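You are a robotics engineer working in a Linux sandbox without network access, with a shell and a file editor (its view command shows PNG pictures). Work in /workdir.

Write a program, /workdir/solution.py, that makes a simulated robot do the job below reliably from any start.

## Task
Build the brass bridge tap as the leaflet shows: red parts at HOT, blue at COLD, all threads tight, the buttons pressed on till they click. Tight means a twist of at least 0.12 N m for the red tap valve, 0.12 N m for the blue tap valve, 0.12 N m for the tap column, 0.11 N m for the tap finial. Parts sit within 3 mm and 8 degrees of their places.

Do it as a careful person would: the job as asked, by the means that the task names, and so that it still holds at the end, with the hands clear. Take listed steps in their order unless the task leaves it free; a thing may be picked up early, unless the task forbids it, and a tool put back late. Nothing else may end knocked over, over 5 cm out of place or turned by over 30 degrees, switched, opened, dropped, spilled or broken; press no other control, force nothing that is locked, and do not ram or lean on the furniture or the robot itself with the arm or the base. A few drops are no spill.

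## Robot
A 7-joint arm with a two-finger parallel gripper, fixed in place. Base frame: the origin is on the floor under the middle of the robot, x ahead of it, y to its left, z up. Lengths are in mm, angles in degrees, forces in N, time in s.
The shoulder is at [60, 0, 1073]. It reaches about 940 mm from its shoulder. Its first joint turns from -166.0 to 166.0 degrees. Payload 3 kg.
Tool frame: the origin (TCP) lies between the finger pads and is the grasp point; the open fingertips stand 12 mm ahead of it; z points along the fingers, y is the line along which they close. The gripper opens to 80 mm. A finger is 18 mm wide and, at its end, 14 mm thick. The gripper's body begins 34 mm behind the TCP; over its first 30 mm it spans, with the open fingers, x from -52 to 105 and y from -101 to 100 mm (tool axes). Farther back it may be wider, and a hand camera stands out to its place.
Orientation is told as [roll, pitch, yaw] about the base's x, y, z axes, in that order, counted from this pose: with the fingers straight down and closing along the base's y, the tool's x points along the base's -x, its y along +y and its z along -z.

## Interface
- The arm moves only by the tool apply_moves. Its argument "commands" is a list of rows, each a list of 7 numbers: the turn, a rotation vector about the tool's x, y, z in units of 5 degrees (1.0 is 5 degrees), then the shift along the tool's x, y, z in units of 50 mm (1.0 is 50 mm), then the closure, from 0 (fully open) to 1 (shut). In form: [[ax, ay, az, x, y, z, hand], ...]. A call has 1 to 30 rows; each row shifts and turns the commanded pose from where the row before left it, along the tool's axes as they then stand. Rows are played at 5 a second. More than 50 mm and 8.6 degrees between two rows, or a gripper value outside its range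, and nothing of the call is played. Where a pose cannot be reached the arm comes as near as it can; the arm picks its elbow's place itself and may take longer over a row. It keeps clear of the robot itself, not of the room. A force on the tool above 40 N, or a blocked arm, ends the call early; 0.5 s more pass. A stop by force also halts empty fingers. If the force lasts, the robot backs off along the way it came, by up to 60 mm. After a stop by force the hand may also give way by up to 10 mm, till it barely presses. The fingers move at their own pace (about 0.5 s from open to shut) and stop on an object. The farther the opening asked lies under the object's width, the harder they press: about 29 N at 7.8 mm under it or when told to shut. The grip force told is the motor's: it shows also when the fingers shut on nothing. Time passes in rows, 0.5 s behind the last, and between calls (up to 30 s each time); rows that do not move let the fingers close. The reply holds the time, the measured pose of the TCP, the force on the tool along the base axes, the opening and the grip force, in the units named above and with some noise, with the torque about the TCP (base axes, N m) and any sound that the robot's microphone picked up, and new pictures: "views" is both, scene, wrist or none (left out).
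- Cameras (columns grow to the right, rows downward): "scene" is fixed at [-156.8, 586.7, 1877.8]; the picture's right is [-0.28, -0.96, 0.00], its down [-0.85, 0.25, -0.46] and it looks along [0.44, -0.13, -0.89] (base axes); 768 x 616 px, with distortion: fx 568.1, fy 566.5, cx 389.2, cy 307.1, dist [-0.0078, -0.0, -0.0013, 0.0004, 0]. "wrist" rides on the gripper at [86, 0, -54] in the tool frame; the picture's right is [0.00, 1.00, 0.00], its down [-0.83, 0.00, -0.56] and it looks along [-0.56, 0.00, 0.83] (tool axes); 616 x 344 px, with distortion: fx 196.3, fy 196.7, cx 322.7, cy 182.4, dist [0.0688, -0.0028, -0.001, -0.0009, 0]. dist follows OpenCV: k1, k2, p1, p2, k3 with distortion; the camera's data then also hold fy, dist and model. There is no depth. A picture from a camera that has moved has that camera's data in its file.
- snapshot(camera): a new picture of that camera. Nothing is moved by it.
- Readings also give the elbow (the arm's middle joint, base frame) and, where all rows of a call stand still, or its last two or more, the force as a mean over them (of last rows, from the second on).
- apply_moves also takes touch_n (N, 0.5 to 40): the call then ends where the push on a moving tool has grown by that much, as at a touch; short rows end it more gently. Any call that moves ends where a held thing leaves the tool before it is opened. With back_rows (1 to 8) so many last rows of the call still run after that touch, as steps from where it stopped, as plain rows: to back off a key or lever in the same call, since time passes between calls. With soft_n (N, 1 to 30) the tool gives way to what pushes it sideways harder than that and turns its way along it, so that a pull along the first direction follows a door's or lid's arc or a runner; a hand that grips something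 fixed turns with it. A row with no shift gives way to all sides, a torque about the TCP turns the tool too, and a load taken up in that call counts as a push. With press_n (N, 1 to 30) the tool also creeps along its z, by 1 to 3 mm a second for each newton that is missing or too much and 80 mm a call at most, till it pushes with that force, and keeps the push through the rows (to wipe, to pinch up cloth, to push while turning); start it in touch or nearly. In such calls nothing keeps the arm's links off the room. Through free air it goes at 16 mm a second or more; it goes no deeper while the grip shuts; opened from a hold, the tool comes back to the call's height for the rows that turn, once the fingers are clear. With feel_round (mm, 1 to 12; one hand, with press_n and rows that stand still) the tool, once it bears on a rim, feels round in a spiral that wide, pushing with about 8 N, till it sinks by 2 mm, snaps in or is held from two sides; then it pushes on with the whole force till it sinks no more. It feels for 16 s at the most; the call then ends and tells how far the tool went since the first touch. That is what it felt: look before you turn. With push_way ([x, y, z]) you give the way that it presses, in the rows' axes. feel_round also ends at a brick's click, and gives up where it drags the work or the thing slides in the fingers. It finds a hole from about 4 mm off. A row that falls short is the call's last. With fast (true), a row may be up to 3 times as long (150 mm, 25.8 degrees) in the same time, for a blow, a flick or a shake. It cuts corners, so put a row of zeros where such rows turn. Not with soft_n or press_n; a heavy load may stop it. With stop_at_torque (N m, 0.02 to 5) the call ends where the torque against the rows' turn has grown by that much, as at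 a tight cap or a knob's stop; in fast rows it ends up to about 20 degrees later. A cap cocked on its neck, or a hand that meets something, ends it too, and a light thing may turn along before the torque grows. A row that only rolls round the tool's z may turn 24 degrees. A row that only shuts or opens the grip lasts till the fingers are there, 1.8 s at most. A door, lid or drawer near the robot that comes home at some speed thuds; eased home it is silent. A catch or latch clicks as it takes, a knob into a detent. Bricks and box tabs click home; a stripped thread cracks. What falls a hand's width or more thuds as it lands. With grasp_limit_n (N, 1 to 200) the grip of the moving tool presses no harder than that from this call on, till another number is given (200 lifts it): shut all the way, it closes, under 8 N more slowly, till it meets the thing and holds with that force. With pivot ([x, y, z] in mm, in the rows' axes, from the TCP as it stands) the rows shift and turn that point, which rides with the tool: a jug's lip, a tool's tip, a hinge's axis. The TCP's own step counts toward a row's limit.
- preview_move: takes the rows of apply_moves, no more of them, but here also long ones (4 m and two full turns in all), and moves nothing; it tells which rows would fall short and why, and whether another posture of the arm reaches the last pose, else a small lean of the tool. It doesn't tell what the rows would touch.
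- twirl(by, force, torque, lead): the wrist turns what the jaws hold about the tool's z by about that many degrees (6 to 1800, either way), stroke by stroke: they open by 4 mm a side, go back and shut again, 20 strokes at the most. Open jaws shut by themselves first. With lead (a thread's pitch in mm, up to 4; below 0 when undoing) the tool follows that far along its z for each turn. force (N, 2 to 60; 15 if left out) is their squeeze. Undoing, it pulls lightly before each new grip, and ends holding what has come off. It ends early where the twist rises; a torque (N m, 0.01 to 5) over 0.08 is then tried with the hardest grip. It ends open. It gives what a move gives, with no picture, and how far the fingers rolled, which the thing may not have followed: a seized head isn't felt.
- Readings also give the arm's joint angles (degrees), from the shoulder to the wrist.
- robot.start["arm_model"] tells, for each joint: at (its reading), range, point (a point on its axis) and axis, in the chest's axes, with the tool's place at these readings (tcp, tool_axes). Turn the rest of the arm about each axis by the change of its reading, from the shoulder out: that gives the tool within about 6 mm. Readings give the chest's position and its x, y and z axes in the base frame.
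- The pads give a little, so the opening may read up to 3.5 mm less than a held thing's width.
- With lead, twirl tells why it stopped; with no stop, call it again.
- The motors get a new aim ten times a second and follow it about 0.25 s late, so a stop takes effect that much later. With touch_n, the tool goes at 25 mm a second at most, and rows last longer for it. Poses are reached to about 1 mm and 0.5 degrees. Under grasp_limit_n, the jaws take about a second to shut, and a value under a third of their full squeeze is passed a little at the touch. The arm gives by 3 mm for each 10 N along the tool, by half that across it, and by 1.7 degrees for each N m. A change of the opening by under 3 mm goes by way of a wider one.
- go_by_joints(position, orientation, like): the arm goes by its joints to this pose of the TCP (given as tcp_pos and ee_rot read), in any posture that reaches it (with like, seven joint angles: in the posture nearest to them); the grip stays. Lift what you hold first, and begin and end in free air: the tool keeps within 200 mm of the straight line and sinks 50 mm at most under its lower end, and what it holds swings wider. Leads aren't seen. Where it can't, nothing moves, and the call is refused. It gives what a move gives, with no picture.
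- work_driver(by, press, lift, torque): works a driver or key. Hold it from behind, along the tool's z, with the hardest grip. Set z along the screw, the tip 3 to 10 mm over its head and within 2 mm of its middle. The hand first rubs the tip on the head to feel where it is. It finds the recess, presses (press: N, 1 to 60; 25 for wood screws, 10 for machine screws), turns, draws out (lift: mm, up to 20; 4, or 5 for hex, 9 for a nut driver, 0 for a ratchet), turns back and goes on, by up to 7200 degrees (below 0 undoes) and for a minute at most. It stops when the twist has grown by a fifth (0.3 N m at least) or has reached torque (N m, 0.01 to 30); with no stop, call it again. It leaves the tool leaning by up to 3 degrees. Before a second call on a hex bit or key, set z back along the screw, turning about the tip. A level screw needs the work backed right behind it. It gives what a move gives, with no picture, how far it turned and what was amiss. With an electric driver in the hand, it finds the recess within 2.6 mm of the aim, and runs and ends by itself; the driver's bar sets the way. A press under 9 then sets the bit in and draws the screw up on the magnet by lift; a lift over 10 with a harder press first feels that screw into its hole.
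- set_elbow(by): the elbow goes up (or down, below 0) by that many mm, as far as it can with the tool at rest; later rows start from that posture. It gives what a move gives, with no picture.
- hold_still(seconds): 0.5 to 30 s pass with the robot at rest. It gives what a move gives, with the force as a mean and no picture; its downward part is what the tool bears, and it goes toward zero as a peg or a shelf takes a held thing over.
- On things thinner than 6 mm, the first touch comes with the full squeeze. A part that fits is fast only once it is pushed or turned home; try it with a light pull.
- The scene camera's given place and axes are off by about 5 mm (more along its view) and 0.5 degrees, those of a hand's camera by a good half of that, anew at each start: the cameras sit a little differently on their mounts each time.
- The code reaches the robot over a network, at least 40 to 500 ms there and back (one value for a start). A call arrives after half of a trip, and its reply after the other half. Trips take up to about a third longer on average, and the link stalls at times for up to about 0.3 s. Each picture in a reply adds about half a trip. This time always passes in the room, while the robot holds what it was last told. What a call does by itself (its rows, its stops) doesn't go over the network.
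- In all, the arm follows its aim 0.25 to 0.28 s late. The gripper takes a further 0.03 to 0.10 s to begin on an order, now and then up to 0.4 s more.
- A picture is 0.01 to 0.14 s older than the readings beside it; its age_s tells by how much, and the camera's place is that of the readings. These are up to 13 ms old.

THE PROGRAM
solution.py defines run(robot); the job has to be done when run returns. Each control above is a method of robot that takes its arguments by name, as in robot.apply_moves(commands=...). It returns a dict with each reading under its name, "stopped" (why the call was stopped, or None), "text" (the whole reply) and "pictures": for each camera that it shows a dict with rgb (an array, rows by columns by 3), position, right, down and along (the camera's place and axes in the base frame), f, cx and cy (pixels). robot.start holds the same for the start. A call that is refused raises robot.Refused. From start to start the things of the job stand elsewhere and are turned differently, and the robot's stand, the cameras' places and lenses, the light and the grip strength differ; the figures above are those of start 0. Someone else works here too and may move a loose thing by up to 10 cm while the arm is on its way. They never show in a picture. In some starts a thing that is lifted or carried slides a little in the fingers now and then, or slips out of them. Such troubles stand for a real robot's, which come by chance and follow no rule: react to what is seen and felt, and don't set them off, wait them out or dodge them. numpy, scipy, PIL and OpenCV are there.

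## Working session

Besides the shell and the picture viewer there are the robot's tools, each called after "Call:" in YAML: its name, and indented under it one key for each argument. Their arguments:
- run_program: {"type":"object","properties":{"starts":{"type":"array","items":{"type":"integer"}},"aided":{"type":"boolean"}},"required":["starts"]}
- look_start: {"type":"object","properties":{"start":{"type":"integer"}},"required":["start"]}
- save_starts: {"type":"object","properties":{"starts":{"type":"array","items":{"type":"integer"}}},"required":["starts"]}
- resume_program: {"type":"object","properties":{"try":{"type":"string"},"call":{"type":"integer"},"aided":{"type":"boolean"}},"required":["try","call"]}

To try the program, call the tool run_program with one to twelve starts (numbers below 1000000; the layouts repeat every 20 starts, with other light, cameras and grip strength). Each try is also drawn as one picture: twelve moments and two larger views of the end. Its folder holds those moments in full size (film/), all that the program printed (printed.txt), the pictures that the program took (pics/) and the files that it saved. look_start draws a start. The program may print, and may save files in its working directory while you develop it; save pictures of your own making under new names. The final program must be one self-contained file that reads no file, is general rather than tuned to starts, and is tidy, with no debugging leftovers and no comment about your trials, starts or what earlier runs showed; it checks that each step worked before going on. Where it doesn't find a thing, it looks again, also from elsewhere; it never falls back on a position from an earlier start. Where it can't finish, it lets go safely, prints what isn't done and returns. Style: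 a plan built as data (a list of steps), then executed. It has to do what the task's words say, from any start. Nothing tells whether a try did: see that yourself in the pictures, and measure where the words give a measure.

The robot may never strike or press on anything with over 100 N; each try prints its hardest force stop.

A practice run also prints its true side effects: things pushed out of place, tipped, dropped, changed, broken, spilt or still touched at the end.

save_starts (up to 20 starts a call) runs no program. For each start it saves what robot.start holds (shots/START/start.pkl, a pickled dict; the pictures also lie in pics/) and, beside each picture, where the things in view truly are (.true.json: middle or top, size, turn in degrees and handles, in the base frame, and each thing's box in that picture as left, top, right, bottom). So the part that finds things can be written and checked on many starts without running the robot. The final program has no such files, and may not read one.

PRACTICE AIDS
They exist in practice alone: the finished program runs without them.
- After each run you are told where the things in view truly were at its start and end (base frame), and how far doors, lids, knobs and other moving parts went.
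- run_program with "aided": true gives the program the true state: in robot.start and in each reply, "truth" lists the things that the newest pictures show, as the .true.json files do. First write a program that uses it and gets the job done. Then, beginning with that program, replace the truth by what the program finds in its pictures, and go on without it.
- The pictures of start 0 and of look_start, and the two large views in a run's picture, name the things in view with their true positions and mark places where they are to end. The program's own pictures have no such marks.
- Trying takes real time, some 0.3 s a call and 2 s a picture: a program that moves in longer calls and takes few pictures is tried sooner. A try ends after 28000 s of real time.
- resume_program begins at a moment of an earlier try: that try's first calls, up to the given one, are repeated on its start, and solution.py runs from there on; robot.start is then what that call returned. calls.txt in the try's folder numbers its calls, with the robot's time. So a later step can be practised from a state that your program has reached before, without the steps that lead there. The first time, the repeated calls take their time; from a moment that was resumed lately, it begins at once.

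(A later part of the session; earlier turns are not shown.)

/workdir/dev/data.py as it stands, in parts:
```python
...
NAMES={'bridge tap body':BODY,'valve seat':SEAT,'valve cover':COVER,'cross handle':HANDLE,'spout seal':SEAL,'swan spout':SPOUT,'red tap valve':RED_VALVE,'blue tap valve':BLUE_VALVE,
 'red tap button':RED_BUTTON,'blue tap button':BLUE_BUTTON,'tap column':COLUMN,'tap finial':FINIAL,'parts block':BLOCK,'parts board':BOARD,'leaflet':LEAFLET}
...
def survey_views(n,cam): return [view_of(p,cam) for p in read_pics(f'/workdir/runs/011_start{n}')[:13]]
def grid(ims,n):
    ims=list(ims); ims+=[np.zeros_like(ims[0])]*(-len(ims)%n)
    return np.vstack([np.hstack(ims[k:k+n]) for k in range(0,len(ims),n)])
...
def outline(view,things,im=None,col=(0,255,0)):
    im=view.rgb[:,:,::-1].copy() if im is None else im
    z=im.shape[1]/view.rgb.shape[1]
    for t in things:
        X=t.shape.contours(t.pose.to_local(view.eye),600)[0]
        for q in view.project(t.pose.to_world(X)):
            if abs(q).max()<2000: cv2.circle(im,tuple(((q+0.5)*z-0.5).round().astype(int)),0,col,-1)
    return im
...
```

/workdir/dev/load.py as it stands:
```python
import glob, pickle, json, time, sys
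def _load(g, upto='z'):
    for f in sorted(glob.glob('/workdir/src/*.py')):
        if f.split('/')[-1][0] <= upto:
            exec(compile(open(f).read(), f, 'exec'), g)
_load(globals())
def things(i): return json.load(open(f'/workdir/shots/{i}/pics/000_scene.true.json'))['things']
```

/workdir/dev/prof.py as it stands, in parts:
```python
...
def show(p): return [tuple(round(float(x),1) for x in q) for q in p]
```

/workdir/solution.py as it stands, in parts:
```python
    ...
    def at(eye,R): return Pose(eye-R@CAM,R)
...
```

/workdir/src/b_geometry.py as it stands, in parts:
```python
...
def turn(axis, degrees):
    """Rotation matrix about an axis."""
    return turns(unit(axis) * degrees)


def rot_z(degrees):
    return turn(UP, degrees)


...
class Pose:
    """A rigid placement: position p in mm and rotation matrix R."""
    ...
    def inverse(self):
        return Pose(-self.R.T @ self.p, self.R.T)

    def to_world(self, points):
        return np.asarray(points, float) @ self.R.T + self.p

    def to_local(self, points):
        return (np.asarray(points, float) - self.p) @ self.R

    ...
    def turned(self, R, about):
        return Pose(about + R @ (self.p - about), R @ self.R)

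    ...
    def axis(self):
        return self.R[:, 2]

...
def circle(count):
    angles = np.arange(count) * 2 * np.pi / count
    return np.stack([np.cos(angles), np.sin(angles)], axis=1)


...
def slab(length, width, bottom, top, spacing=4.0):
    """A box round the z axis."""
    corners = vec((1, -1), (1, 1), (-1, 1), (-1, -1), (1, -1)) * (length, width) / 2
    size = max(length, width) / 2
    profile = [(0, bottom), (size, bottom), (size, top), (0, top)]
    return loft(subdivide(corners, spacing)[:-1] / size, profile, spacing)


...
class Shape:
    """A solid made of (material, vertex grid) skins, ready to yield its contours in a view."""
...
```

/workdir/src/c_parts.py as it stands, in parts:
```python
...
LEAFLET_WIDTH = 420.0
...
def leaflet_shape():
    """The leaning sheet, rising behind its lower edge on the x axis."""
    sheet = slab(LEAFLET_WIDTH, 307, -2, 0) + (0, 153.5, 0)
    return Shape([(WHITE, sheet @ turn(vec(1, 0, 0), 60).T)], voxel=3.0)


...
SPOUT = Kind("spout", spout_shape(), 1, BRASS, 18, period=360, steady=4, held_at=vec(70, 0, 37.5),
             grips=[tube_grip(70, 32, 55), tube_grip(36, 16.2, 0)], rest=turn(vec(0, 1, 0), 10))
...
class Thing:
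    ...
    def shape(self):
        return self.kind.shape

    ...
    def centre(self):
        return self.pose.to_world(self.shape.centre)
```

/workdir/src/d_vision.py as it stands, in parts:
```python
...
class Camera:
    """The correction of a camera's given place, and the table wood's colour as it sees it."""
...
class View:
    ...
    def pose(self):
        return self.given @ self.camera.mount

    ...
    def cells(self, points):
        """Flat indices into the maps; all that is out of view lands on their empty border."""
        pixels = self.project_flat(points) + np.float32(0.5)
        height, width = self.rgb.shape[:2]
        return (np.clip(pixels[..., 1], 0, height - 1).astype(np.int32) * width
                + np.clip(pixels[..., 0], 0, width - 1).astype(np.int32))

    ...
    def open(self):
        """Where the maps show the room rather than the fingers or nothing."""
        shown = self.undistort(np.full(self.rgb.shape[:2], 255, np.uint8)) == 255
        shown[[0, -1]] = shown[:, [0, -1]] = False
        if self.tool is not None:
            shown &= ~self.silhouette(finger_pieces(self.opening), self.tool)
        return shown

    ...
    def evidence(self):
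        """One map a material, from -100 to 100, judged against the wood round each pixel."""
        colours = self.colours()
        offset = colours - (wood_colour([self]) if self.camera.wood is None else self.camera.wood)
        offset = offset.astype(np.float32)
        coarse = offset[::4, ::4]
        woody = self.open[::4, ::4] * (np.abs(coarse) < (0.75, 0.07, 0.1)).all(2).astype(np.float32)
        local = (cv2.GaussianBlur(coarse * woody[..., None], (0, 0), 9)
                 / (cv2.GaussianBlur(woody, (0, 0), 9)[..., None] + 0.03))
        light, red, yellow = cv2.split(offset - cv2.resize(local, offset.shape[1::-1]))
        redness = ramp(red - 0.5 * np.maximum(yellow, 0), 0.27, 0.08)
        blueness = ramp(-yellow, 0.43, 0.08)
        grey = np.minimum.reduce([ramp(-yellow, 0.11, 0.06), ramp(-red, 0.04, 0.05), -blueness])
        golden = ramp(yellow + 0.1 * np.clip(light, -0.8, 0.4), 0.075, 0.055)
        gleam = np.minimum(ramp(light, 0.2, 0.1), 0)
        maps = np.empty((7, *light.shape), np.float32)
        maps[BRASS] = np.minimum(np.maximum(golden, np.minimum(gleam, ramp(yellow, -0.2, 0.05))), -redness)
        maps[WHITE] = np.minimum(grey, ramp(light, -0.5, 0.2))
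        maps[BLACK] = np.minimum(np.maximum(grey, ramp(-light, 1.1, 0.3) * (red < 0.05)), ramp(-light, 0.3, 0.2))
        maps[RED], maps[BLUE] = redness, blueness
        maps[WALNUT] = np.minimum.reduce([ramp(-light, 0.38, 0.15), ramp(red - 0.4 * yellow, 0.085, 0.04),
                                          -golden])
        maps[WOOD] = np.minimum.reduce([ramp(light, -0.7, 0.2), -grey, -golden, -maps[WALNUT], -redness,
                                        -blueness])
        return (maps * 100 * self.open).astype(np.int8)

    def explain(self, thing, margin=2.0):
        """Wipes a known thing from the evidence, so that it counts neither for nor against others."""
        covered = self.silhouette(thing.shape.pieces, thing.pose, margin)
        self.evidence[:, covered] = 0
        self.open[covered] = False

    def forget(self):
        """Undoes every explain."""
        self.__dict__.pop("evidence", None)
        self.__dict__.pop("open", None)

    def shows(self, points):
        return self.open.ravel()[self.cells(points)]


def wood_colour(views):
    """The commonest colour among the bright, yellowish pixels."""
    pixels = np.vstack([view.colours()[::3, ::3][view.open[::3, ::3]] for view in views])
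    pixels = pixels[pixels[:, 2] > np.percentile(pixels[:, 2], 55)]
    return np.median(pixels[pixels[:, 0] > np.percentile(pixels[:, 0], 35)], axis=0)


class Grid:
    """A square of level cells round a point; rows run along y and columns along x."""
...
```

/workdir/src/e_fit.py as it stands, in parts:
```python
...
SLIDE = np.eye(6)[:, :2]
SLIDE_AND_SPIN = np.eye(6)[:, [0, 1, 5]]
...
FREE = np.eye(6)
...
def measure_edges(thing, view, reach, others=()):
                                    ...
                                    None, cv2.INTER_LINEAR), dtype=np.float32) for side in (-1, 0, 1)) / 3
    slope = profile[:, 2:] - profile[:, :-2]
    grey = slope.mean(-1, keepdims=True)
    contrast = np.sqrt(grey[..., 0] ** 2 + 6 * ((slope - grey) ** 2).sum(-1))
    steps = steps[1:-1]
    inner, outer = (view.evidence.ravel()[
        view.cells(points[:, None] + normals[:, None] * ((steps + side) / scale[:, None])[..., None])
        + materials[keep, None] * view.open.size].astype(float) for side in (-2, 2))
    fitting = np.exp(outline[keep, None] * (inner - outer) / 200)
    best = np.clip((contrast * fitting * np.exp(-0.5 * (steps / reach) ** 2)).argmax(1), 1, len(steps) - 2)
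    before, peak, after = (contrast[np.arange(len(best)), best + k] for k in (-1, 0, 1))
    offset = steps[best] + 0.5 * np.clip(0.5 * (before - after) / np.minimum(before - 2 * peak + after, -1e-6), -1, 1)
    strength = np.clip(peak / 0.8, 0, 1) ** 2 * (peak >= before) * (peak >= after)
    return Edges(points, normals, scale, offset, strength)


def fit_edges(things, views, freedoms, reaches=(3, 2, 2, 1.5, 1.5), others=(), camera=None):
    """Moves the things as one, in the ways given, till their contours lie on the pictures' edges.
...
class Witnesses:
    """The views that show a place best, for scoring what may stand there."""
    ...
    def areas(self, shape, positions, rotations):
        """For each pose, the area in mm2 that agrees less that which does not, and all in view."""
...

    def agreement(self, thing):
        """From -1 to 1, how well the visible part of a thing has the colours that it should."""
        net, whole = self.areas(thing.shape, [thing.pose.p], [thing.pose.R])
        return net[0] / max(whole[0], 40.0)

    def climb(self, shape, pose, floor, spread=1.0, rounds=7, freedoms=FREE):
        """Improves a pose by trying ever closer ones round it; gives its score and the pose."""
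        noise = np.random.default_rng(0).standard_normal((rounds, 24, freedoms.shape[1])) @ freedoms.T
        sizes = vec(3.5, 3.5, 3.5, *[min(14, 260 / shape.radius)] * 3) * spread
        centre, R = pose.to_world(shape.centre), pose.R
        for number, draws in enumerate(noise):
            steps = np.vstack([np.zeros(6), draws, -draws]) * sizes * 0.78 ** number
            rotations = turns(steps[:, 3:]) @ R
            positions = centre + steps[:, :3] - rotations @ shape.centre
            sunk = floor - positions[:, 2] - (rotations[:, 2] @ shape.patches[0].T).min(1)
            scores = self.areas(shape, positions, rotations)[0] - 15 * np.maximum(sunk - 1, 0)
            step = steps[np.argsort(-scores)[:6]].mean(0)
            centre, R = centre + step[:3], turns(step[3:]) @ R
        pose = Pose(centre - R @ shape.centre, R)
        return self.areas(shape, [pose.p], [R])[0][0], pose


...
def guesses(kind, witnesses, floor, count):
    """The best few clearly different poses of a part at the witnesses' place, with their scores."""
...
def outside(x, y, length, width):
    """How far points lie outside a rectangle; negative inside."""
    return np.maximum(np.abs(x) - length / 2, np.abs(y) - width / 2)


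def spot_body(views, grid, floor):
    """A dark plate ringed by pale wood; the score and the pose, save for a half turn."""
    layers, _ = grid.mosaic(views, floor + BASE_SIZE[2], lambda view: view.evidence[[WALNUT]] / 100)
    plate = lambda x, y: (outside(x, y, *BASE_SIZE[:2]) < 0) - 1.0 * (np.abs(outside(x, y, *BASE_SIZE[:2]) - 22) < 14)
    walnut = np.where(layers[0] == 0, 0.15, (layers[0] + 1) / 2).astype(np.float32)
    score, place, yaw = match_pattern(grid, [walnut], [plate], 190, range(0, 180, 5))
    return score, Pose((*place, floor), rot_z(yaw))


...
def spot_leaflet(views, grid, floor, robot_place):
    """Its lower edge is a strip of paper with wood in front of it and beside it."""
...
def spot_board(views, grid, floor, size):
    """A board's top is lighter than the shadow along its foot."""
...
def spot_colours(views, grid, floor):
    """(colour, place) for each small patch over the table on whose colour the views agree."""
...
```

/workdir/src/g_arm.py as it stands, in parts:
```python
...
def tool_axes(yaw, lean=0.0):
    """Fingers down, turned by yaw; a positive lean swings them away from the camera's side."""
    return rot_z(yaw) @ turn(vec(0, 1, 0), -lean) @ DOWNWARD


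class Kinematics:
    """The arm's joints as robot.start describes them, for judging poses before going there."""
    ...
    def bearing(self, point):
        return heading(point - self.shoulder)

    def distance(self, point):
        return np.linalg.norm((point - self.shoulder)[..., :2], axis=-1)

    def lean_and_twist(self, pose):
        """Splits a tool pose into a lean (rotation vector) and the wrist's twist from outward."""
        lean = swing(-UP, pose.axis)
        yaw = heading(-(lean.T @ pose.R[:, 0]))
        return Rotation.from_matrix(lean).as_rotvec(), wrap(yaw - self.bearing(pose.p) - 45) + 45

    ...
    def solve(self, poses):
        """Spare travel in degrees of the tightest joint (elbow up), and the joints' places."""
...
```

```bash
cd /workdir; cat > tmp/f6.py <<'E'
import sys; sys.path.insert(0,'/workdir/dev')
from data import *
cal=pickle.load(open('tmp/cal2.pkl','rb'))
KN={k.name:k for k in (BODY,LEAFLET,BOARD,BLOCK)}
def truth_of(n):
    return [t for t in things(n%20) if NAMES.get(t['name']) in PARTS]
for n in map(int,sys.argv[1:]):
    cam=Camera(Pose(*cal[n]['mount'])); vs=survey_views(n,cam); cam.wood=wood_colour(vs)
    F=[Thing(KN[t[0]],Pose(*t[1:])) for t in cal[n]['things']]; floor=903.7
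    t0=time.time()
    for v in vs: v.explain(F[0]); v.explain(F[1],6)
    seeds=spot_colours(vs,Grid(F[0].pose.p,700,3.0),floor)
    T=truth_of(n); good=[];bad=[]
    for c,p in seeds:
        if c not in (1,2): continue
        k=[SEAT,SEAL][c-1]
        d=min(np.linalg.norm((p-t['centre'])[:2]) for t in T if NAMES[t['name']] is k)
        w=Witnesses(vs,p)
        if not w.views: continue
        r=[w.climb(k.shape,g,floor) for s,g in guesses(k,w,floor,2) if s>0]
        if not r: continue
        s,g=max(r,key=lambda a:a[0]); t=Thing(k,g)
        m=fit_edges([t],w.views,FREE,(2,2,1.5))
        ring=t.centre+np.c_[circle(24)*(k.shape.radius+9),np.zeros(24)]
        wood=np.mean([(v.evidence[WOOD].ravel()[v.cells(ring)]>0).mean() for v in w.views])
        (good if d<15 else bad).append((round(float(m),2),k.name,round(s),len(w.views),round(float(wood),2)))
    print(n,'good',good); print('   bad',sorted(bad,reverse=True)[:5])
E
python tmp/f6.py 20 21 23 24 25 26 27 28 30 31 | sed "s/'//g"
```

```text
20 good [(0.31, seat, 211, 5, 0.99), (0.51, seat, 214, 5, 1.0), (0.47, seal, 376, 5, 1.0), (0.44, seal, 276, 5, 0.87)]
   bad [(0.54, seal, 104, 1, 0.04), (0.53, seal, 83, 1, 0.04), (0.38, seal, 82, 1, 0.04), (0.21, seal, 489, 2, 0.0), (0.09, seat, 293, 2, 0.23)]
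21 good [(0.31, seat, 259, 5, 0.91), (0.33, seat, 270, 5, 1.0), (0.39, seal, 424, 5, 1.0), (0.31, seal, 345, 5, 1.0)]
   bad [(0.13, seal, 84, 2, 0.0), (0.12, seal, 120, 4, 0.27), (0.09, seal, 418, 1, 0.0), (0.08, seat, 295, 2, 0.25), (0.08, seat, 267, 3, 0.31)]
23 good [(0.26, seat, 282, 5, 0.91), (0.31, seat, 225, 5, 0.92), (0.26, seal, 357, 5, 1.0), (0.29, seal, 378, 5, 1.0)]
   bad [(0.17, seat, 74, 4, 0.33), (0.15, seal, 95, 2, 0.0), (0.12, seat, 88, 2, 0.38), (0.12, seal, 103, 2, 0.0), (0.1, seat, 160, 2, 0.35)]
24 good [(0.33, seat, 220, 5, 1.0), (0.35, seat, 269, 5, 0.93), (0.39, seal, 204, 5, 0.9), (0.58, seal, 399, 5, 1.0)]
   bad [(0.22, seal, 50, 3, 0.0), (0.11, seal, 192, 1, 0.0), (0.07, seal, 206, 1, 0.0), (0.05, seat, 265, 3, 0.33), (0.03, seal, 198, 1, 0.0)]
25 good [(0.28, seat, 87, 5, 0.92), (0.48, seat, 236, 5, 0.8), (0.46, seal, 326, 5, 0.99), (0.24, seal, 244, 5, 0.93)]
   bad [(0.64, seal, 169, 1, 0.0), (0.62, seal, 206, 1, 0.0), (0.57, seal, 230, 1, 0.0), (0.53, seal, 234, 1, 0.04), (0.3, seat, 225, 2, 0.38)]
26 good [(0.37, seat, 193, 5, 0.88), (0.31, seat, 214, 5, 1.0), (0.3, seal, 293, 5, 0.9), (0.31, seal, 287, 5, 1.0)]
   bad [(0.09, seal, 454, 3, 0.01), (0.09, seal, 423, 2, 0.0), (0.09, seal, 185, 1, 0.0), (0.07, seat, 222, 2, 0.4), (0.07, seal, 276, 4, 0.02)]
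27 good [(0.34, seat, 188, 5, 0.93), (0.38, seat, 217, 5, 0.93), (0.48, seal, 262, 5, 0.93), (0.37, seal, 338, 5, 0.91)]
   bad [(0.58, seat, 141, 1, 0.38), (0.28, seal, 398, 1, 0.0), (0.21, seat, 129, 1, 0.38), (0.19, seal, 287, 1, 0.0), (0.18, seat, 155, 2, 0.19)]
28 good [(0.34, seat, 251, 5, 0.93), (0.31, seat, 277, 5, 1.0), (0.17, seal, 251, 5, 0.98), (0.35, seal, 335, 5, 1.0), (0.4, seal, 355, 5, 1.0)]
   bad [(0.29, seal, 366, 1, 0.0), (0.16, seal, 351, 1, 0.0), (0.12, seat, 289, 3, 0.31), (0.1, seat, 293, 1, 0.38), (0.06, seal, 276, 1, 0.0)]
30 good [(0.29, seat, 211, 5, 0.97), (0.36, seat, 246, 5, 0.93), (0.19, seal, 298, 5, 0.99), (0.29, seal, 294, 5, 1.0)]
   bad [(0.23, seal, 30, 2, 0.17), (0.08, seat, 259, 2, 0.29), (0.06, seat, 232, 2, 0.4), (0.02, seat, 265, 2, 0.0), (0.02, seat, 258, 2, 0.0)]
31 good [(0.31, seat, 213, 5, 0.95), (0.46, seat, 255, 5, 0.97), (0.54, seal, 344, 5, 0.97), (0.37, seal, 316, 5, 1.0)]
   bad [(0.51, seal, 66, 1, 0.04), (0.42, seal, 92, 1, 0.0), (0.24, seat, 86, 1, 0.0), (0.15, seat, 89, 1, 0.0), (0.15, seat, 67, 1, 0.0)]
```

```bash
cd /workdir; python - <<'E'
s=open('src/e_fit.py').read()
s=s.replace('''    def climb(self, shape''','''    def on_wood(self):
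        """The share of a ring round the place that shows wood or brass, as the table does."""
        ring = self.place + np.insert(circle(24) * 25, 2, 0, axis=1)
        return sum(weight * np.mean(view.evidence[[WOOD, WALNUT, BRASS]].reshape(3, -1)[:, view.cells(ring)].max(0) > 0)
                   for view, weight in zip(self.views, self.weights))

    def climb(self, shape''')
open('src/e_fit.py','w').write(s)
E
cat > src/f_world.py <<'E'
# ---------------------------------------------------------------- what is on the table

class World:
    """The tap as far as it is built, the scenery round it, and the parts that lie loose."""

    def __init__(self, body):
        self.body = body
        self.tap = [body]
        self.scenery = []
        self.loose = []

    @property
    def floor(self):
        return self.body.pose.p[2]

    @property
    def things(self):
        return self.tap + self.scenery + self.loose

    def move_tap(self, pose):
        motion = pose @ self.body.pose.inverse()
        for thing in self.tap:
            thing.pose = motion @ thing.pose

    def support(self, point):
        """Height of the level surface under a point."""
        sizes = {BODY: BASE_SIZE, BOARD: BOARD_SIZE, BLOCK: BLOCK_SIZE}
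        return self.floor + max([0] + [
            sizes[thing.kind][2] for thing in [self.body, *self.scenery]
            if thing.kind in sizes and outside(*thing.pose.to_local(point)[:2], *sizes[thing.kind][:2]) < 0])

    def missing(self):
        """The kinds of which some part is neither fitted nor known to lie somewhere."""
        return [kind for kind in PARTS if sum(thing.kind is kind for thing in self.things) < kind.count]

    def explain(self, views, things):
        for view in views:
            view.forget()
            for thing in things:
                view.explain(thing, 7 if thing.kind is LEAFLET else 2.5)

    def find_scenery(self, views, robot_place):
        self.explain(views, self.tap)
        pose = spot_leaflet(views, Grid(self.body.pose.p, 520, 4.0), self.floor, robot_place)[1]
        self.scenery = [Thing(LEAFLET, pose)]
        fit_edges(self.scenery, views, SLIDE_AND_SPIN, (6, 4, 3, 2), self.tap)
        self.explain(views, self.tap + self.scenery)
        for kind, size in ((BOARD, BOARD_SIZE), (BLOCK, BLOCK_SIZE)):
            board = Thing(kind, spot_board(views, Grid(self.body.pose.p, 650, 3.0), self.floor, size)[1])
            fit_edges([board], views, SLIDE_AND_SPIN, (4, 3, 2), self.things)
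            self.scenery.append(board)

    def find_peg(self, views):
        """The peg is at one of two corners of its board: under the spout, or else where it shows."""
        board = next(thing for thing in self.scenery if thing.kind is BOARD)
        pegs = [Thing(PEG, board.pose @ Pose(PEG_PLACE * (side, side, 1))) for side in (-1, 1)]

        def likelihood(peg):
            covered = any(part.kind is SPOUT and np.linalg.norm(part.pose.p - peg.pose.p) < 15 for part in self.loose)
            return 1.0 if covered else fit_edges([peg], Witnesses(views, peg.centre).views, SLIDE, (2, 1.5, 1.5))
        self.scenery.append(max(pegs, key=likelihood))

    def find_parts(self, views, place, reach):
        """Replaces what is believed of the loose parts round a place by what the views show."""
        def in_review(point):
            return np.linalg.norm((point - place)[:2]) < reach and sum(view.shows(point) for view in views) > 1
        doubted = [thing for thing in self.loose if in_review(thing.centre)]
        self.loose = [thing for thing in self.loose if thing not in doubted]
        self.explain(views, self.things)
        candidates = [(thing, Witnesses(views, thing.centre)) for thing in doubted]
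        wanted = [kind for kind in PARTS if sum(thing.kind is kind for thing in self.tap) < kind.count]
        for colour, seed in spot_colours(views, Grid(place, reach + 90, 3.0), self.floor):
            witnesses = Witnesses(views, seed)
            if np.linalg.norm((seed - place)[:2]) < reach + 80 and witnesses.on_wood() > 0.4:
                candidates += [(Thing(kind, witnesses.climb(kind.shape, pose, self.floor)[1]), witnesses)
                               for kind in wanted if kind.colour == colour
                               for score, pose in guesses(kind, witnesses, self.floor, 2) if score > 0]
        found = []
        while candidates:
            scores = [witnesses.areas(thing.shape, [thing.pose.p], [thing.pose.R])[0][0]
                      for thing, witnesses in candidates]
            if max(scores) < 40:
                break
            thing, witnesses = candidates.pop(int(np.argmax(scores)))
            rivals = [other for other in self.loose if other.kind is thing.kind and other not in found]
            surplus = thing.kind not in self.missing()
            if witnesses.agreement(thing) < (0.7 if surplus else 0.2) or surplus and not rivals:
                continue
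            if surplus:
                self.loose.remove(min(rivals, key=lambda other: np.linalg.norm(other.centre - thing.centre)))
            self.settle(thing, views)
            found.append(thing)
            self.loose.append(thing)
            for view in views:
                view.explain(thing, 2.5)

    def settle(self, thing, views):
        """Chooses among the ways in which a part may stand or lie there, and fits it closely."""
        kind, floor = thing.kind, self.floor
        witnesses = Witnesses(views, thing.pose.at(kind.anchor))
        options = [(witnesses.climb(kind.shape, pose, floor, spread=0.8)[1], FREE)
                   for pose in [thing.pose] + [pose for _, pose in guesses(kind, witnesses, floor, 3)]]
        if kind is not SPOUT:
            freedoms = SLIDE_AND_SPIN if kind.period else SLIDE
            support = self.support(thing.centre)
            for flip in (0,) if kind.flips or kind.steady < 20 else (0, 180):
                R = rot_z(thing.pose.yaw) @ turn(vec(1, 0, 0), flip)
                standing = Pose((*thing.centre[:2], support + kind.shape.high[2] * (flip > 0)), R)
                options.append((witnesses.climb(kind.shape, standing, floor, freedoms=freedoms)[1], freedoms))
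        rated = []
        for pose, freedoms in options:
            option = Thing(kind, pose)
            match = fit_edges([option], witnesses.views, freedoms, (2.5, 2, 1.5, 1.5), self.things)
            rating = witnesses.agreement(option) + 1.5 * match + 0.15 * (freedoms is not FREE)
            rated.append((rating, option.pose))
        thing.pose = max(rated, key=lambda entry: entry[0])[1]
        if kind.flips and thing.pose.tilt > 90:
            thing.pose = thing.pose.turned(turn(thing.pose.R[:, 0], 180), thing.centre)
E
cat > tmp/f8.py <<'E'
import sys; sys.path.insert(0,'/workdir/dev')
from data import *
cal=pickle.load(open('tmp/cal2.pkl','rb'))
KN={k.name:k for k in (BODY,LEAFLET,BOARD,BLOCK)}
out={}
for n in map(int,sys.argv[1:]):
    cam=Camera(Pose(*cal[n]['mount'])); vs=survey_views(n,cam); cam.wood=wood_colour(vs)
    F=[Thing(KN[t[0]],Pose(*t[1:])) for t in cal[n]['things']]
    W=World(F[0]); W.scenery=F[1:]
    t0=time.time()
    W.find_parts(vs,F[0].pose.p,650); W.find_peg(vs)
    T=[t for t in things(n%20) if NAMES.get(t['name']) in PARTS]
    print(n,len(T),len(W.loose),[k.name for k in W.missing()],round(time.time()-t0,1),'peg',W.scenery[-1].pose.p.round())
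    s=''
    for t in W.loose:
        c=[u for u in T if NAMES[u['name']] is t.kind]
        if not c: s+=f' {t.kind.name}:?'; continue
        u=min(c,key=lambda u:np.linalg.norm(t.centre-u['centre'])); e=t.centre-u['centre']
        dt=t.pose.tilt-(min(u['tilt'],180-u['tilt']) if t.kind.flips else u['tilt'])
        if np.linalg.norm(e)>(2.5 if t.kind is not SPOUT else 6) or abs(dt)>3 or u['tilt']>12: s+=f" {t.kind.name}:{e.round()},{t.pose.tilt:.0f}/{u['tilt']}"
    print('   ',s)
    pickle.dump([(t.kind.name,t.pose.p,t.pose.R) for t in W.things],open(f'tmp/world{n}.pkl','wb'))
E
python tmp/f8.py 20 21 23 24 25 > tmp/o1 & python tmp/f8.py 26 27 28 30 31 > tmp/o2; wait; cat tmp/o1 tmp/o2
```

```text
20 15 15 [] 26.4 peg [615. 411. 916.]
     seat:[391. 162.  -0.],0/0 red button:[-1.  2. -2.],19/0
21 15 15 [] 23.1 peg [402. 411. 916.]
     handle:[ 2.  0. -1.],36/34 red button:[ 0.  1. -2.],30/0 blue button:[ 0.  0. -0.],24/0
23 15 14 ['blue valve'] 23.6 peg [ 624. -143.  916.]
     cover:[-1.  3. -7.],180/27 seat:[ 309. -432.  -18.],0/0
24 15 15 [] 26.1 peg [522. 395. 916.]
     red button:[-1. -1. -1.],22/0 seal:[-0. -1. -3.],52/48
25 15 14 ['blue valve'] 31.2 peg [721.  23. 916.]
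     handle:[ 0.  0. -1.],15/14 seat:[ 88. 165. -18.],0/0 red button:[0. 1. 0.],99/90
26 15 15 [] 23.1 peg [530. 394. 916.]
     seat:[-375. -128.   31.],81/0 seat:[-0.  0. -0.],0/180 red button:[-1.  0. -1.],14/0
27 15 15 [] 25.4 peg [625. -92. 916.]
     spout:[68. 59. 11.],10/10 cover:[-2.  1. -3.],180/127 seat:[ 437. -322.    6.],83/0 red button:[ 1.  1. -0.],18/0 seal:[ 1.  1. -0.],39/36
28 15 15 [] 24.8 peg [747.  46. 916.]
     seal:[ 1.  1. -1.],53/36 blue button:[-0.  3. -3.],40/0
30 15 15 [] 26.1 peg [490. 492. 916.]
     finial:[-0. -1. -1.],101/104 red button:[-1. -0. -1.],21/0 seat:[-1. -1.  3.],42/0 blue button:[-2.  1. -2.],41/0
31 15 15 [] 29.4 peg [ 528. -521.  916.]
     handle:[-0.  1. -1.],32/32 red button:[ 1.  2. -1.],15/0 seat:[ -89. -262.   -0.],0/0
```

```bash
cd /workdir; cat > tmp/f9.py <<'E'
import sys; sys.path.insert(0,'/workdir/dev')
from data import *
KN={k.name:k for k in PARTS+[BODY,LEAFLET,BOARD,BLOCK,PEG]}
cal=pickle.load(open('tmp/cal2.pkl','rb')); ims=[]
for n,ids in ((20,(3,7)),(27,(0,7)),(31,(2,8))):
    cam=Camera(Pose(*cal[n]['mount'])); vs=survey_views(n,cam); cam.wood=wood_colour(vs)
    T=[Thing(KN[a],Pose(b,c)) for a,b,c in pickle.load(open(f'tmp/world{n}.pkl','rb'))]
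    T0=[t for t in things(n%20) if t['name']=='valve seat']
    bad=max((t for t in T if t.kind is SEAT),key=lambda t:min(np.linalg.norm(t.centre-u['centre']) for u in T0))
    w=Witnesses(vs,bad.centre)
    for v in w.views[:2]:
        im=cv2.resize(v.rgb[:,:,::-1],None,fx=1.2,fy=1.2); outline(v,T,im); outline(v,[bad],im,(0,0,255)); ims.append(im)
cv2.imwrite('tmp/a.png',grid(ims,2))
E
python tmp/f9.py
```

```text
(no output)
```

View /workdir/tmp/a.png

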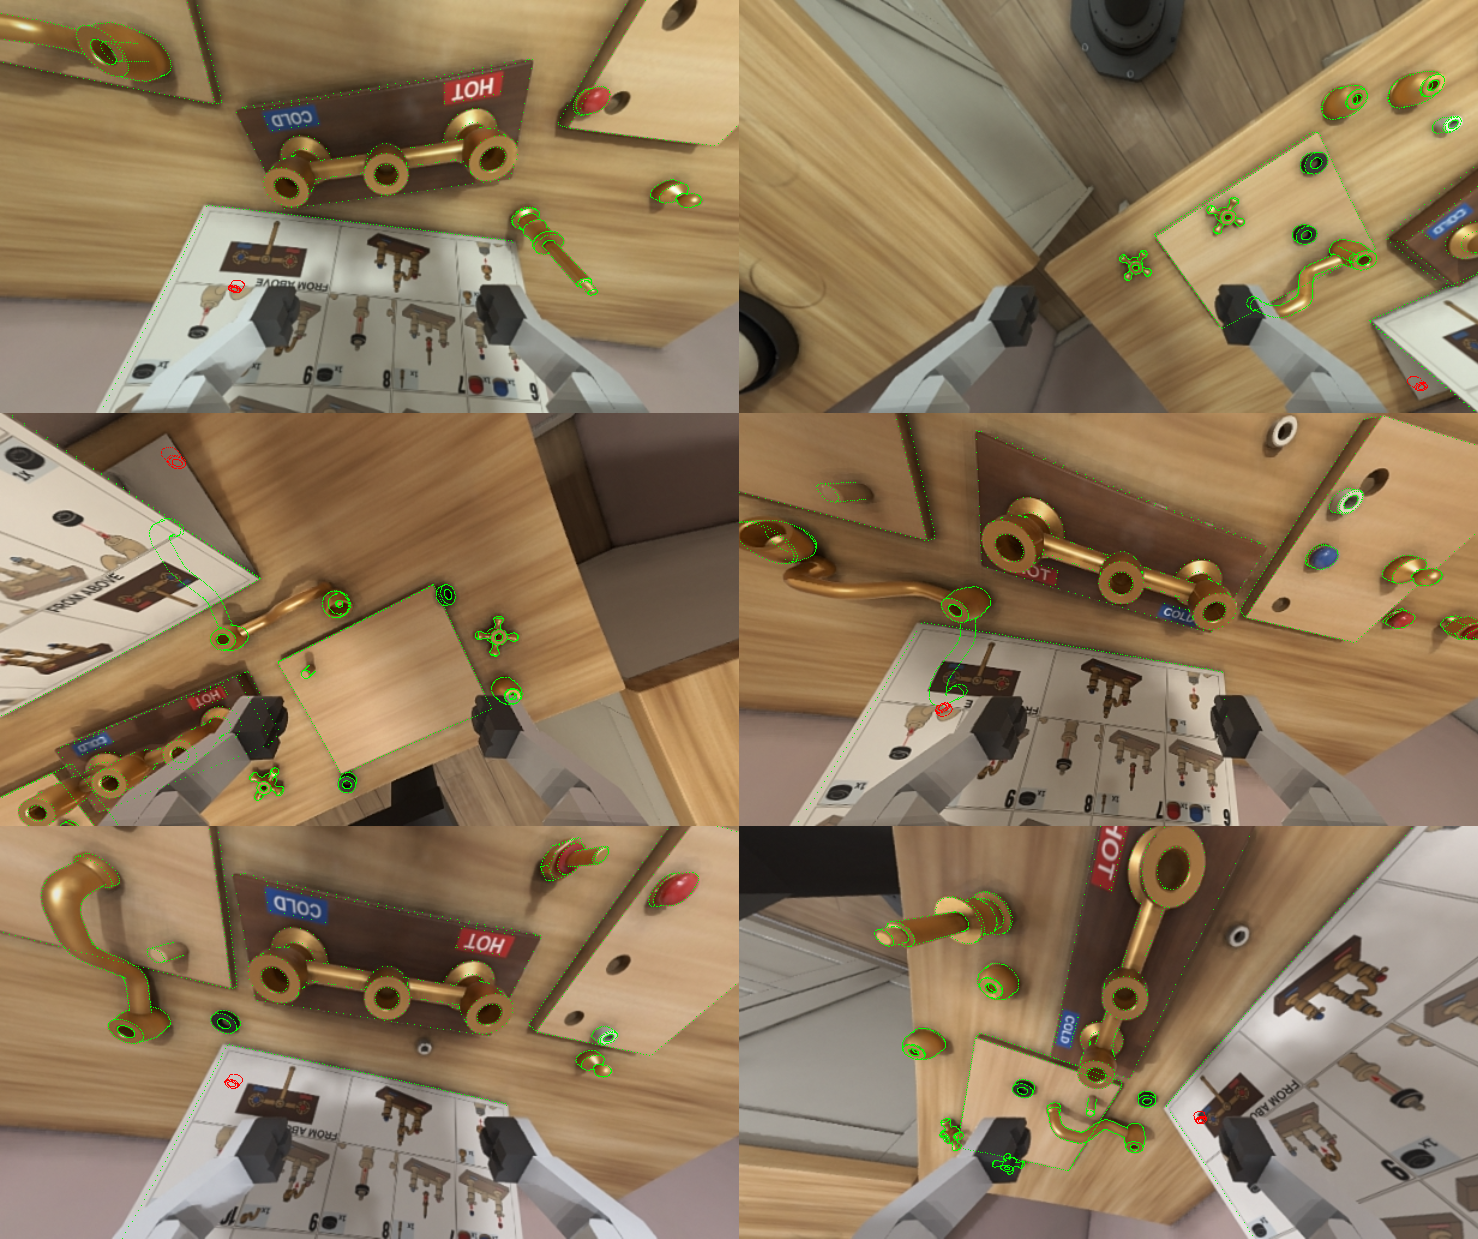

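```bash
cd /workdir; python - <<'E'
s=open('src/c_parts.py').read()
s=s.replace('''    """The leaning sheet, rising behind its lower edge on the x axis."""''','''    """The leaning sheet and its foot, both behind its lower edge on the x axis."""''')
s=s.replace('''    return Shape([(WHITE, sheet @ turn(vec(1, 0, 0), 60).T)], voxel=3.0)''','''    foot = slab(LEAFLET_WIDTH, 170, 0, 2, spacing=10) + (0, 88, 0)
    return Shape([(WHITE, sheet @ turn(vec(1, 0, 0), 60).T), (WHITE, foot)], voxel=3.0)''')
open('src/c_parts.py','w').write(s)
s=open('src/d_vision.py').read()
s=s.replace("return (maps * 100 * self.open).astype(np.int8)","return (maps * np.where(maps > 0, 100, 60) * self.open).astype(np.int8)")
open('src/d_vision.py','w').write(s)
s=open('src/e_fit.py').read()
s=s.replace("lambda view: view.evidence[[WALNUT]] / 100)","lambda view: view.evidence[[WALNUT]] / 100)")
s=s.replace("walnut = np.where(layers[0] == 0, 0.15, (layers[0] + 1) / 2).astype(np.float32)","walnut = np.where(layers[0] == 0, 0.15, (layers[0] + 0.6) / 1.6).astype(np.float32)")
s=s.replace("fitting = np.exp(outline[keep, None] * (inner - outer) / 200)","fitting = np.exp(outline[keep, None] * (inner - outer) / 160)")
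open('src/e_fit.py','w').write(s)
s=open('src/f_world.py').read()
s=s.replace("witnesses.on_wood() > 0.4:","witnesses.on_wood() > 0.5:")
s=s.replace("""        rated = []
        for pose, freedoms in options:
            option = Thing(kind, pose)
            match = fit_edges([option], witnesses.views, freedoms, (2.5, 2, 1.5, 1.5), self.things)
            rating = witnesses.agreement(option) + 1.5 * match + 0.15 * (freedoms is not FREE)
            rated.append((rating, option.pose))
        thing.pose = max(rated, key=lambda entry: entry[0])[1]
        if kind.flips and thing.pose.tilt > 90:
            thing.pose = thing.pose.turned(turn(thing.pose.R[:, 0], 180), thing.centre)
""","""        near = [other for other in self.things if other.near(thing.centre, 150)]
        choices, areas, merits = [], [], []
        for pose, freedoms in options:
            choice = Thing(kind, pose)
            match = fit_edges([choice], witnesses.views, freedoms, (2.5, 2, 1.5, 1.5), near)
            if kind.flips and choice.pose.tilt > 90:
                choice.pose = choice.pose.turned(turn(choice.pose.R[:, 0], 180), choice.centre)
            unsupported = freedoms is FREE and choice.pose.tilt < 65 and not choice.leans_on(near)
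            choices.append(choice)
            areas.append(witnesses.area(choice))
            merits.append(1.5 * match + 0.1 * (freedoms is not FREE) - 0.4 * (unsupported and kind is not SPOUT))
        thing.pose = choices[np.argmax(np.array(areas) / max(*areas, 100) + merits)].pose
""")
s=s.replace("""            scores = [witnesses.areas(thing.shape, [thing.pose.p], [thing.pose.R])[0][0]
                      for thing, witnesses in candidates]
""","""            scores = [witnesses.area(thing) for thing, witnesses in candidates]
""")
open('src/f_world.py','w').write(s)
s=open('src/e_fit.py').read()
s=s.replace('''    def agreement(self, thing):''','''    def area(self, thing):
        return self.areas(thing.shape, [thing.pose.p], [thing.pose.R])[0][0]

    def agreement(self, thing):''')
open('src/e_fit.py','w').write(s)
s=open('src/c_parts.py').read()
s+='''
    @property
    def surface(self):
        return self.pose.to_world(self.shape.points)

    def near(self, point, distance):
        return np.linalg.norm(self.centre - point) < self.shape.radius + distance

    def leans_on(self, others):
        """Whether something is close enough to it, above its lowest point, to prop it up."""
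        own = self.surface
        props = np.vstack([np.empty((0, 3))] + [other.surface for other in others])
        props = props[(props[:, 2] > own[:, 2].min() + 4)
                      & (np.linalg.norm(props - self.centre, axis=1) < self.shape.radius + 4)]
        return len(props) > 0 and cKDTree(own).query(props)[0].min() < 4
'''
open('src/c_parts.py','w').write(s)
E
python tmp/f8.py 20 21 23 24 25 > tmp/o1 & python tmp/f8.py 26 27 28 30 31 > tmp/o2; wait; cat tmp/o1 tmp/o2
```

```text
20 15 15 [] 33.5 peg [615. 411. 916.]
     red button:[-1.  2. -2.],20/0
21 15 15 [] 29.1 peg [402. 411. 916.]
     handle:[ 1.  0. -1.],36/34 seal:[ 1.  1. -1.],20/0 red button:[ 0.  1. -2.],28/0 blue button:[-0.  3. -0.],0/0
23 15 15 [] 26.1 peg [ 624. -143.  916.]
     cover:[-1.  4. -6.],150/27 seal:[-1.  0. -1.],28/0 blue button:[-1. -0. -3.],18/0
24 15 15 [] 25.0 peg [522. 395. 916.]
     blue button:[ 0. -1. -1.],22/0 seal:[-0. -1. -3.],52/48
25 15 15 [] 26.9 peg [721.  23. 916.]
     handle:[ 1.  0. -1.],15/14 red button:[0. 1. 0.],97/90 seat:[157. 237. -16.],83/0 blue button:[-0. -0. -2.],24/0
26 15 15 [] 27.4 peg [530. 394. 916.]
     seal:[-0. -1. -2.],11/0 seat:[-0.  0. -0.],0/180
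27 15 15 [] 27.7 peg [625. -92. 916.]
     cover:[-4.  2. -2.],96/127 seal:[1. 1. 0.],39/36
28 15 15 [] 25.7 peg [747.  46. 916.]
     seal:[1. 1. 1.],43/36 blue button:[-0.  2. -2.],42/0
30 15 15 [] 26.4 peg [490. 492. 916.]
     finial:[-0. -1. -1.],102/104 blue button:[-2.  0. -2.],33/0
31 15 15 [] 26.7 peg [ 528. -521.  916.]
     handle:[-0.  1. -1.],32/32
```

```bash
cd /workdir; cat > tmp/g1.py <<'E'
import sys; sys.path.insert(0,'/workdir/dev')
from data import *
for i in range(20):
    s=pickle.load(open(f'shots/{i}/start.pkl','rb')); k=Kinematics(s)
    b=[t for t in things(i) if 'body' in t['name']][0]
    B=Pose((*b['centre'][:2],903.7),rot_z(b['yaw']))
    out=[]
    for x,z in ((-85,140+22+20),(85,140+22+20),(0,90+22+99),(0,210+22+15)):
        p=B.to_world((x,0,z)); poses=[Pose(p,tool_axes(k.bearing(p)+t)) for t in (0,90,170)]
        out.append((round(k.distance(p)),round(k.solve(poses)[0].max())))
    sp=[]
    for flip in (0,180):
        for z in (232,154):
            T=B@Pose((0,0,z),rot_z(-90))@Pose(SPOUT.held_at,tool_axes(flip)); sp.append(round(k.solve([T])[0][0]))
    far=sorted(((round(k.distance(np.array(t['centre']))),t['name'].split()[-1]) for t in things(i) if NAMES.get(t['name']) in PARTS),reverse=True)
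    print(i,out,'spout',sp,round(k.distance(T.p)),round(k.lean_and_twist(T)[1]),[f for f in far if f[0]>775])
E
python tmp/g1.py | sed "s/'//g"
```

```text
0 [(726, 40), (750, 27), (733, 31), (733, 22)] spout [20, 20, 49, 60] 664 9 [(865, finial), (851, column)]
1 [(615, 67), (538, 55), (572, 65), (572, 69)] spout [60, 51, 60, 51] 511 -31 [(846, column), (779, button)]
2 [(604, 66), (556, 59), (575, 66), (575, 70)] spout [48, 48, 59, 50] 508 -19 [(842, seat), (796, seat)]
3 [(613, 67), (454, 39), (533, 57), (533, 61)] spout [70, 61, 2, 2] 561 -117 []
4 [(650, 65), (582, 64), (611, 71), (611, 67)] spout [56, 56, 67, 58] 548 -27 [(824, valve), (804, seat)]
5 [(516, 51), (604, 66), (555, 62), (555, 66)] spout [-7, -7, 57, 48] 497 36 [(779, cover)]
6 [(733, 37), (641, 67), (683, 52), (683, 46)] spout [60, 65, 60, 69] 625 -36 [(852, button), (794, button), (791, valve)]
7 [(554, 58), (606, 66), (574, 66), (574, 70)] spout [56, 66, 45, 45] 641 164 [(781, valve)]
8 [(689, 54), (618, 67), (649, 62), (649, 57)] spout [56, 56, 70, 66] 586 -27 [(879, finial), (812, seat), (799, valve)]
9 [(643, 67), (612, 67), (622, 69), (622, 65)] spout [41, 41, 68, 59] 553 -12 [(800, button), (781, seat)]
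10 [(667, 60), (571, 62), (615, 71), (615, 66)] spout [68, 60, 70, 60] 559 -39 [(872, seat), (852, button), (799, column), (777, valve)]
11 [(707, 47), (679, 57), (688, 50), (688, 44)] spout [40, 40, 62, 68] 619 -11 [(882, valve), (858, finial), (803, seat), (793, seat), (781, seal)]
12 [(619, 67), (567, 61), (588, 69), (588, 73)] spout [49, 49, 62, 53] 522 -20 [(809, column), (795, button)]
13 [(625, 68), (591, 65), (602, 70), (602, 70)] spout [42, 42, 64, 55] 534 -13 [(795, finial)]
14 [(661, 62), (639, 68), (645, 63), (645, 58)] spout [37, 37, 73, 64] 575 -8 [(841, spout), (815, seat), (799, button)]
15 [(592, 66), (559, 59), (569, 65), (569, 69)] spout [42, 42, 58, 49] 501 -13 [(843, column)]
16 [(574, 63), (519, 51), (541, 59), (541, 63)] spout [51, 44, 54, 44] 475 -22 [(782, button)]
17 [(665, 61), (607, 66), (631, 67), (631, 62)] spout [52, 52, 71, 62] 566 -23 [(829, button), (789, finial)]
18 [(624, 68), (642, 67), (627, 68), (627, 63)] spout [36, 49, 34, 34] 697 175 []
19 [(479, 44), (640, 68), (559, 62), (559, 67)] spout [17, 17, 66, 56] 541 78 [(894, valve), (853, seat), (838, valve)]
```

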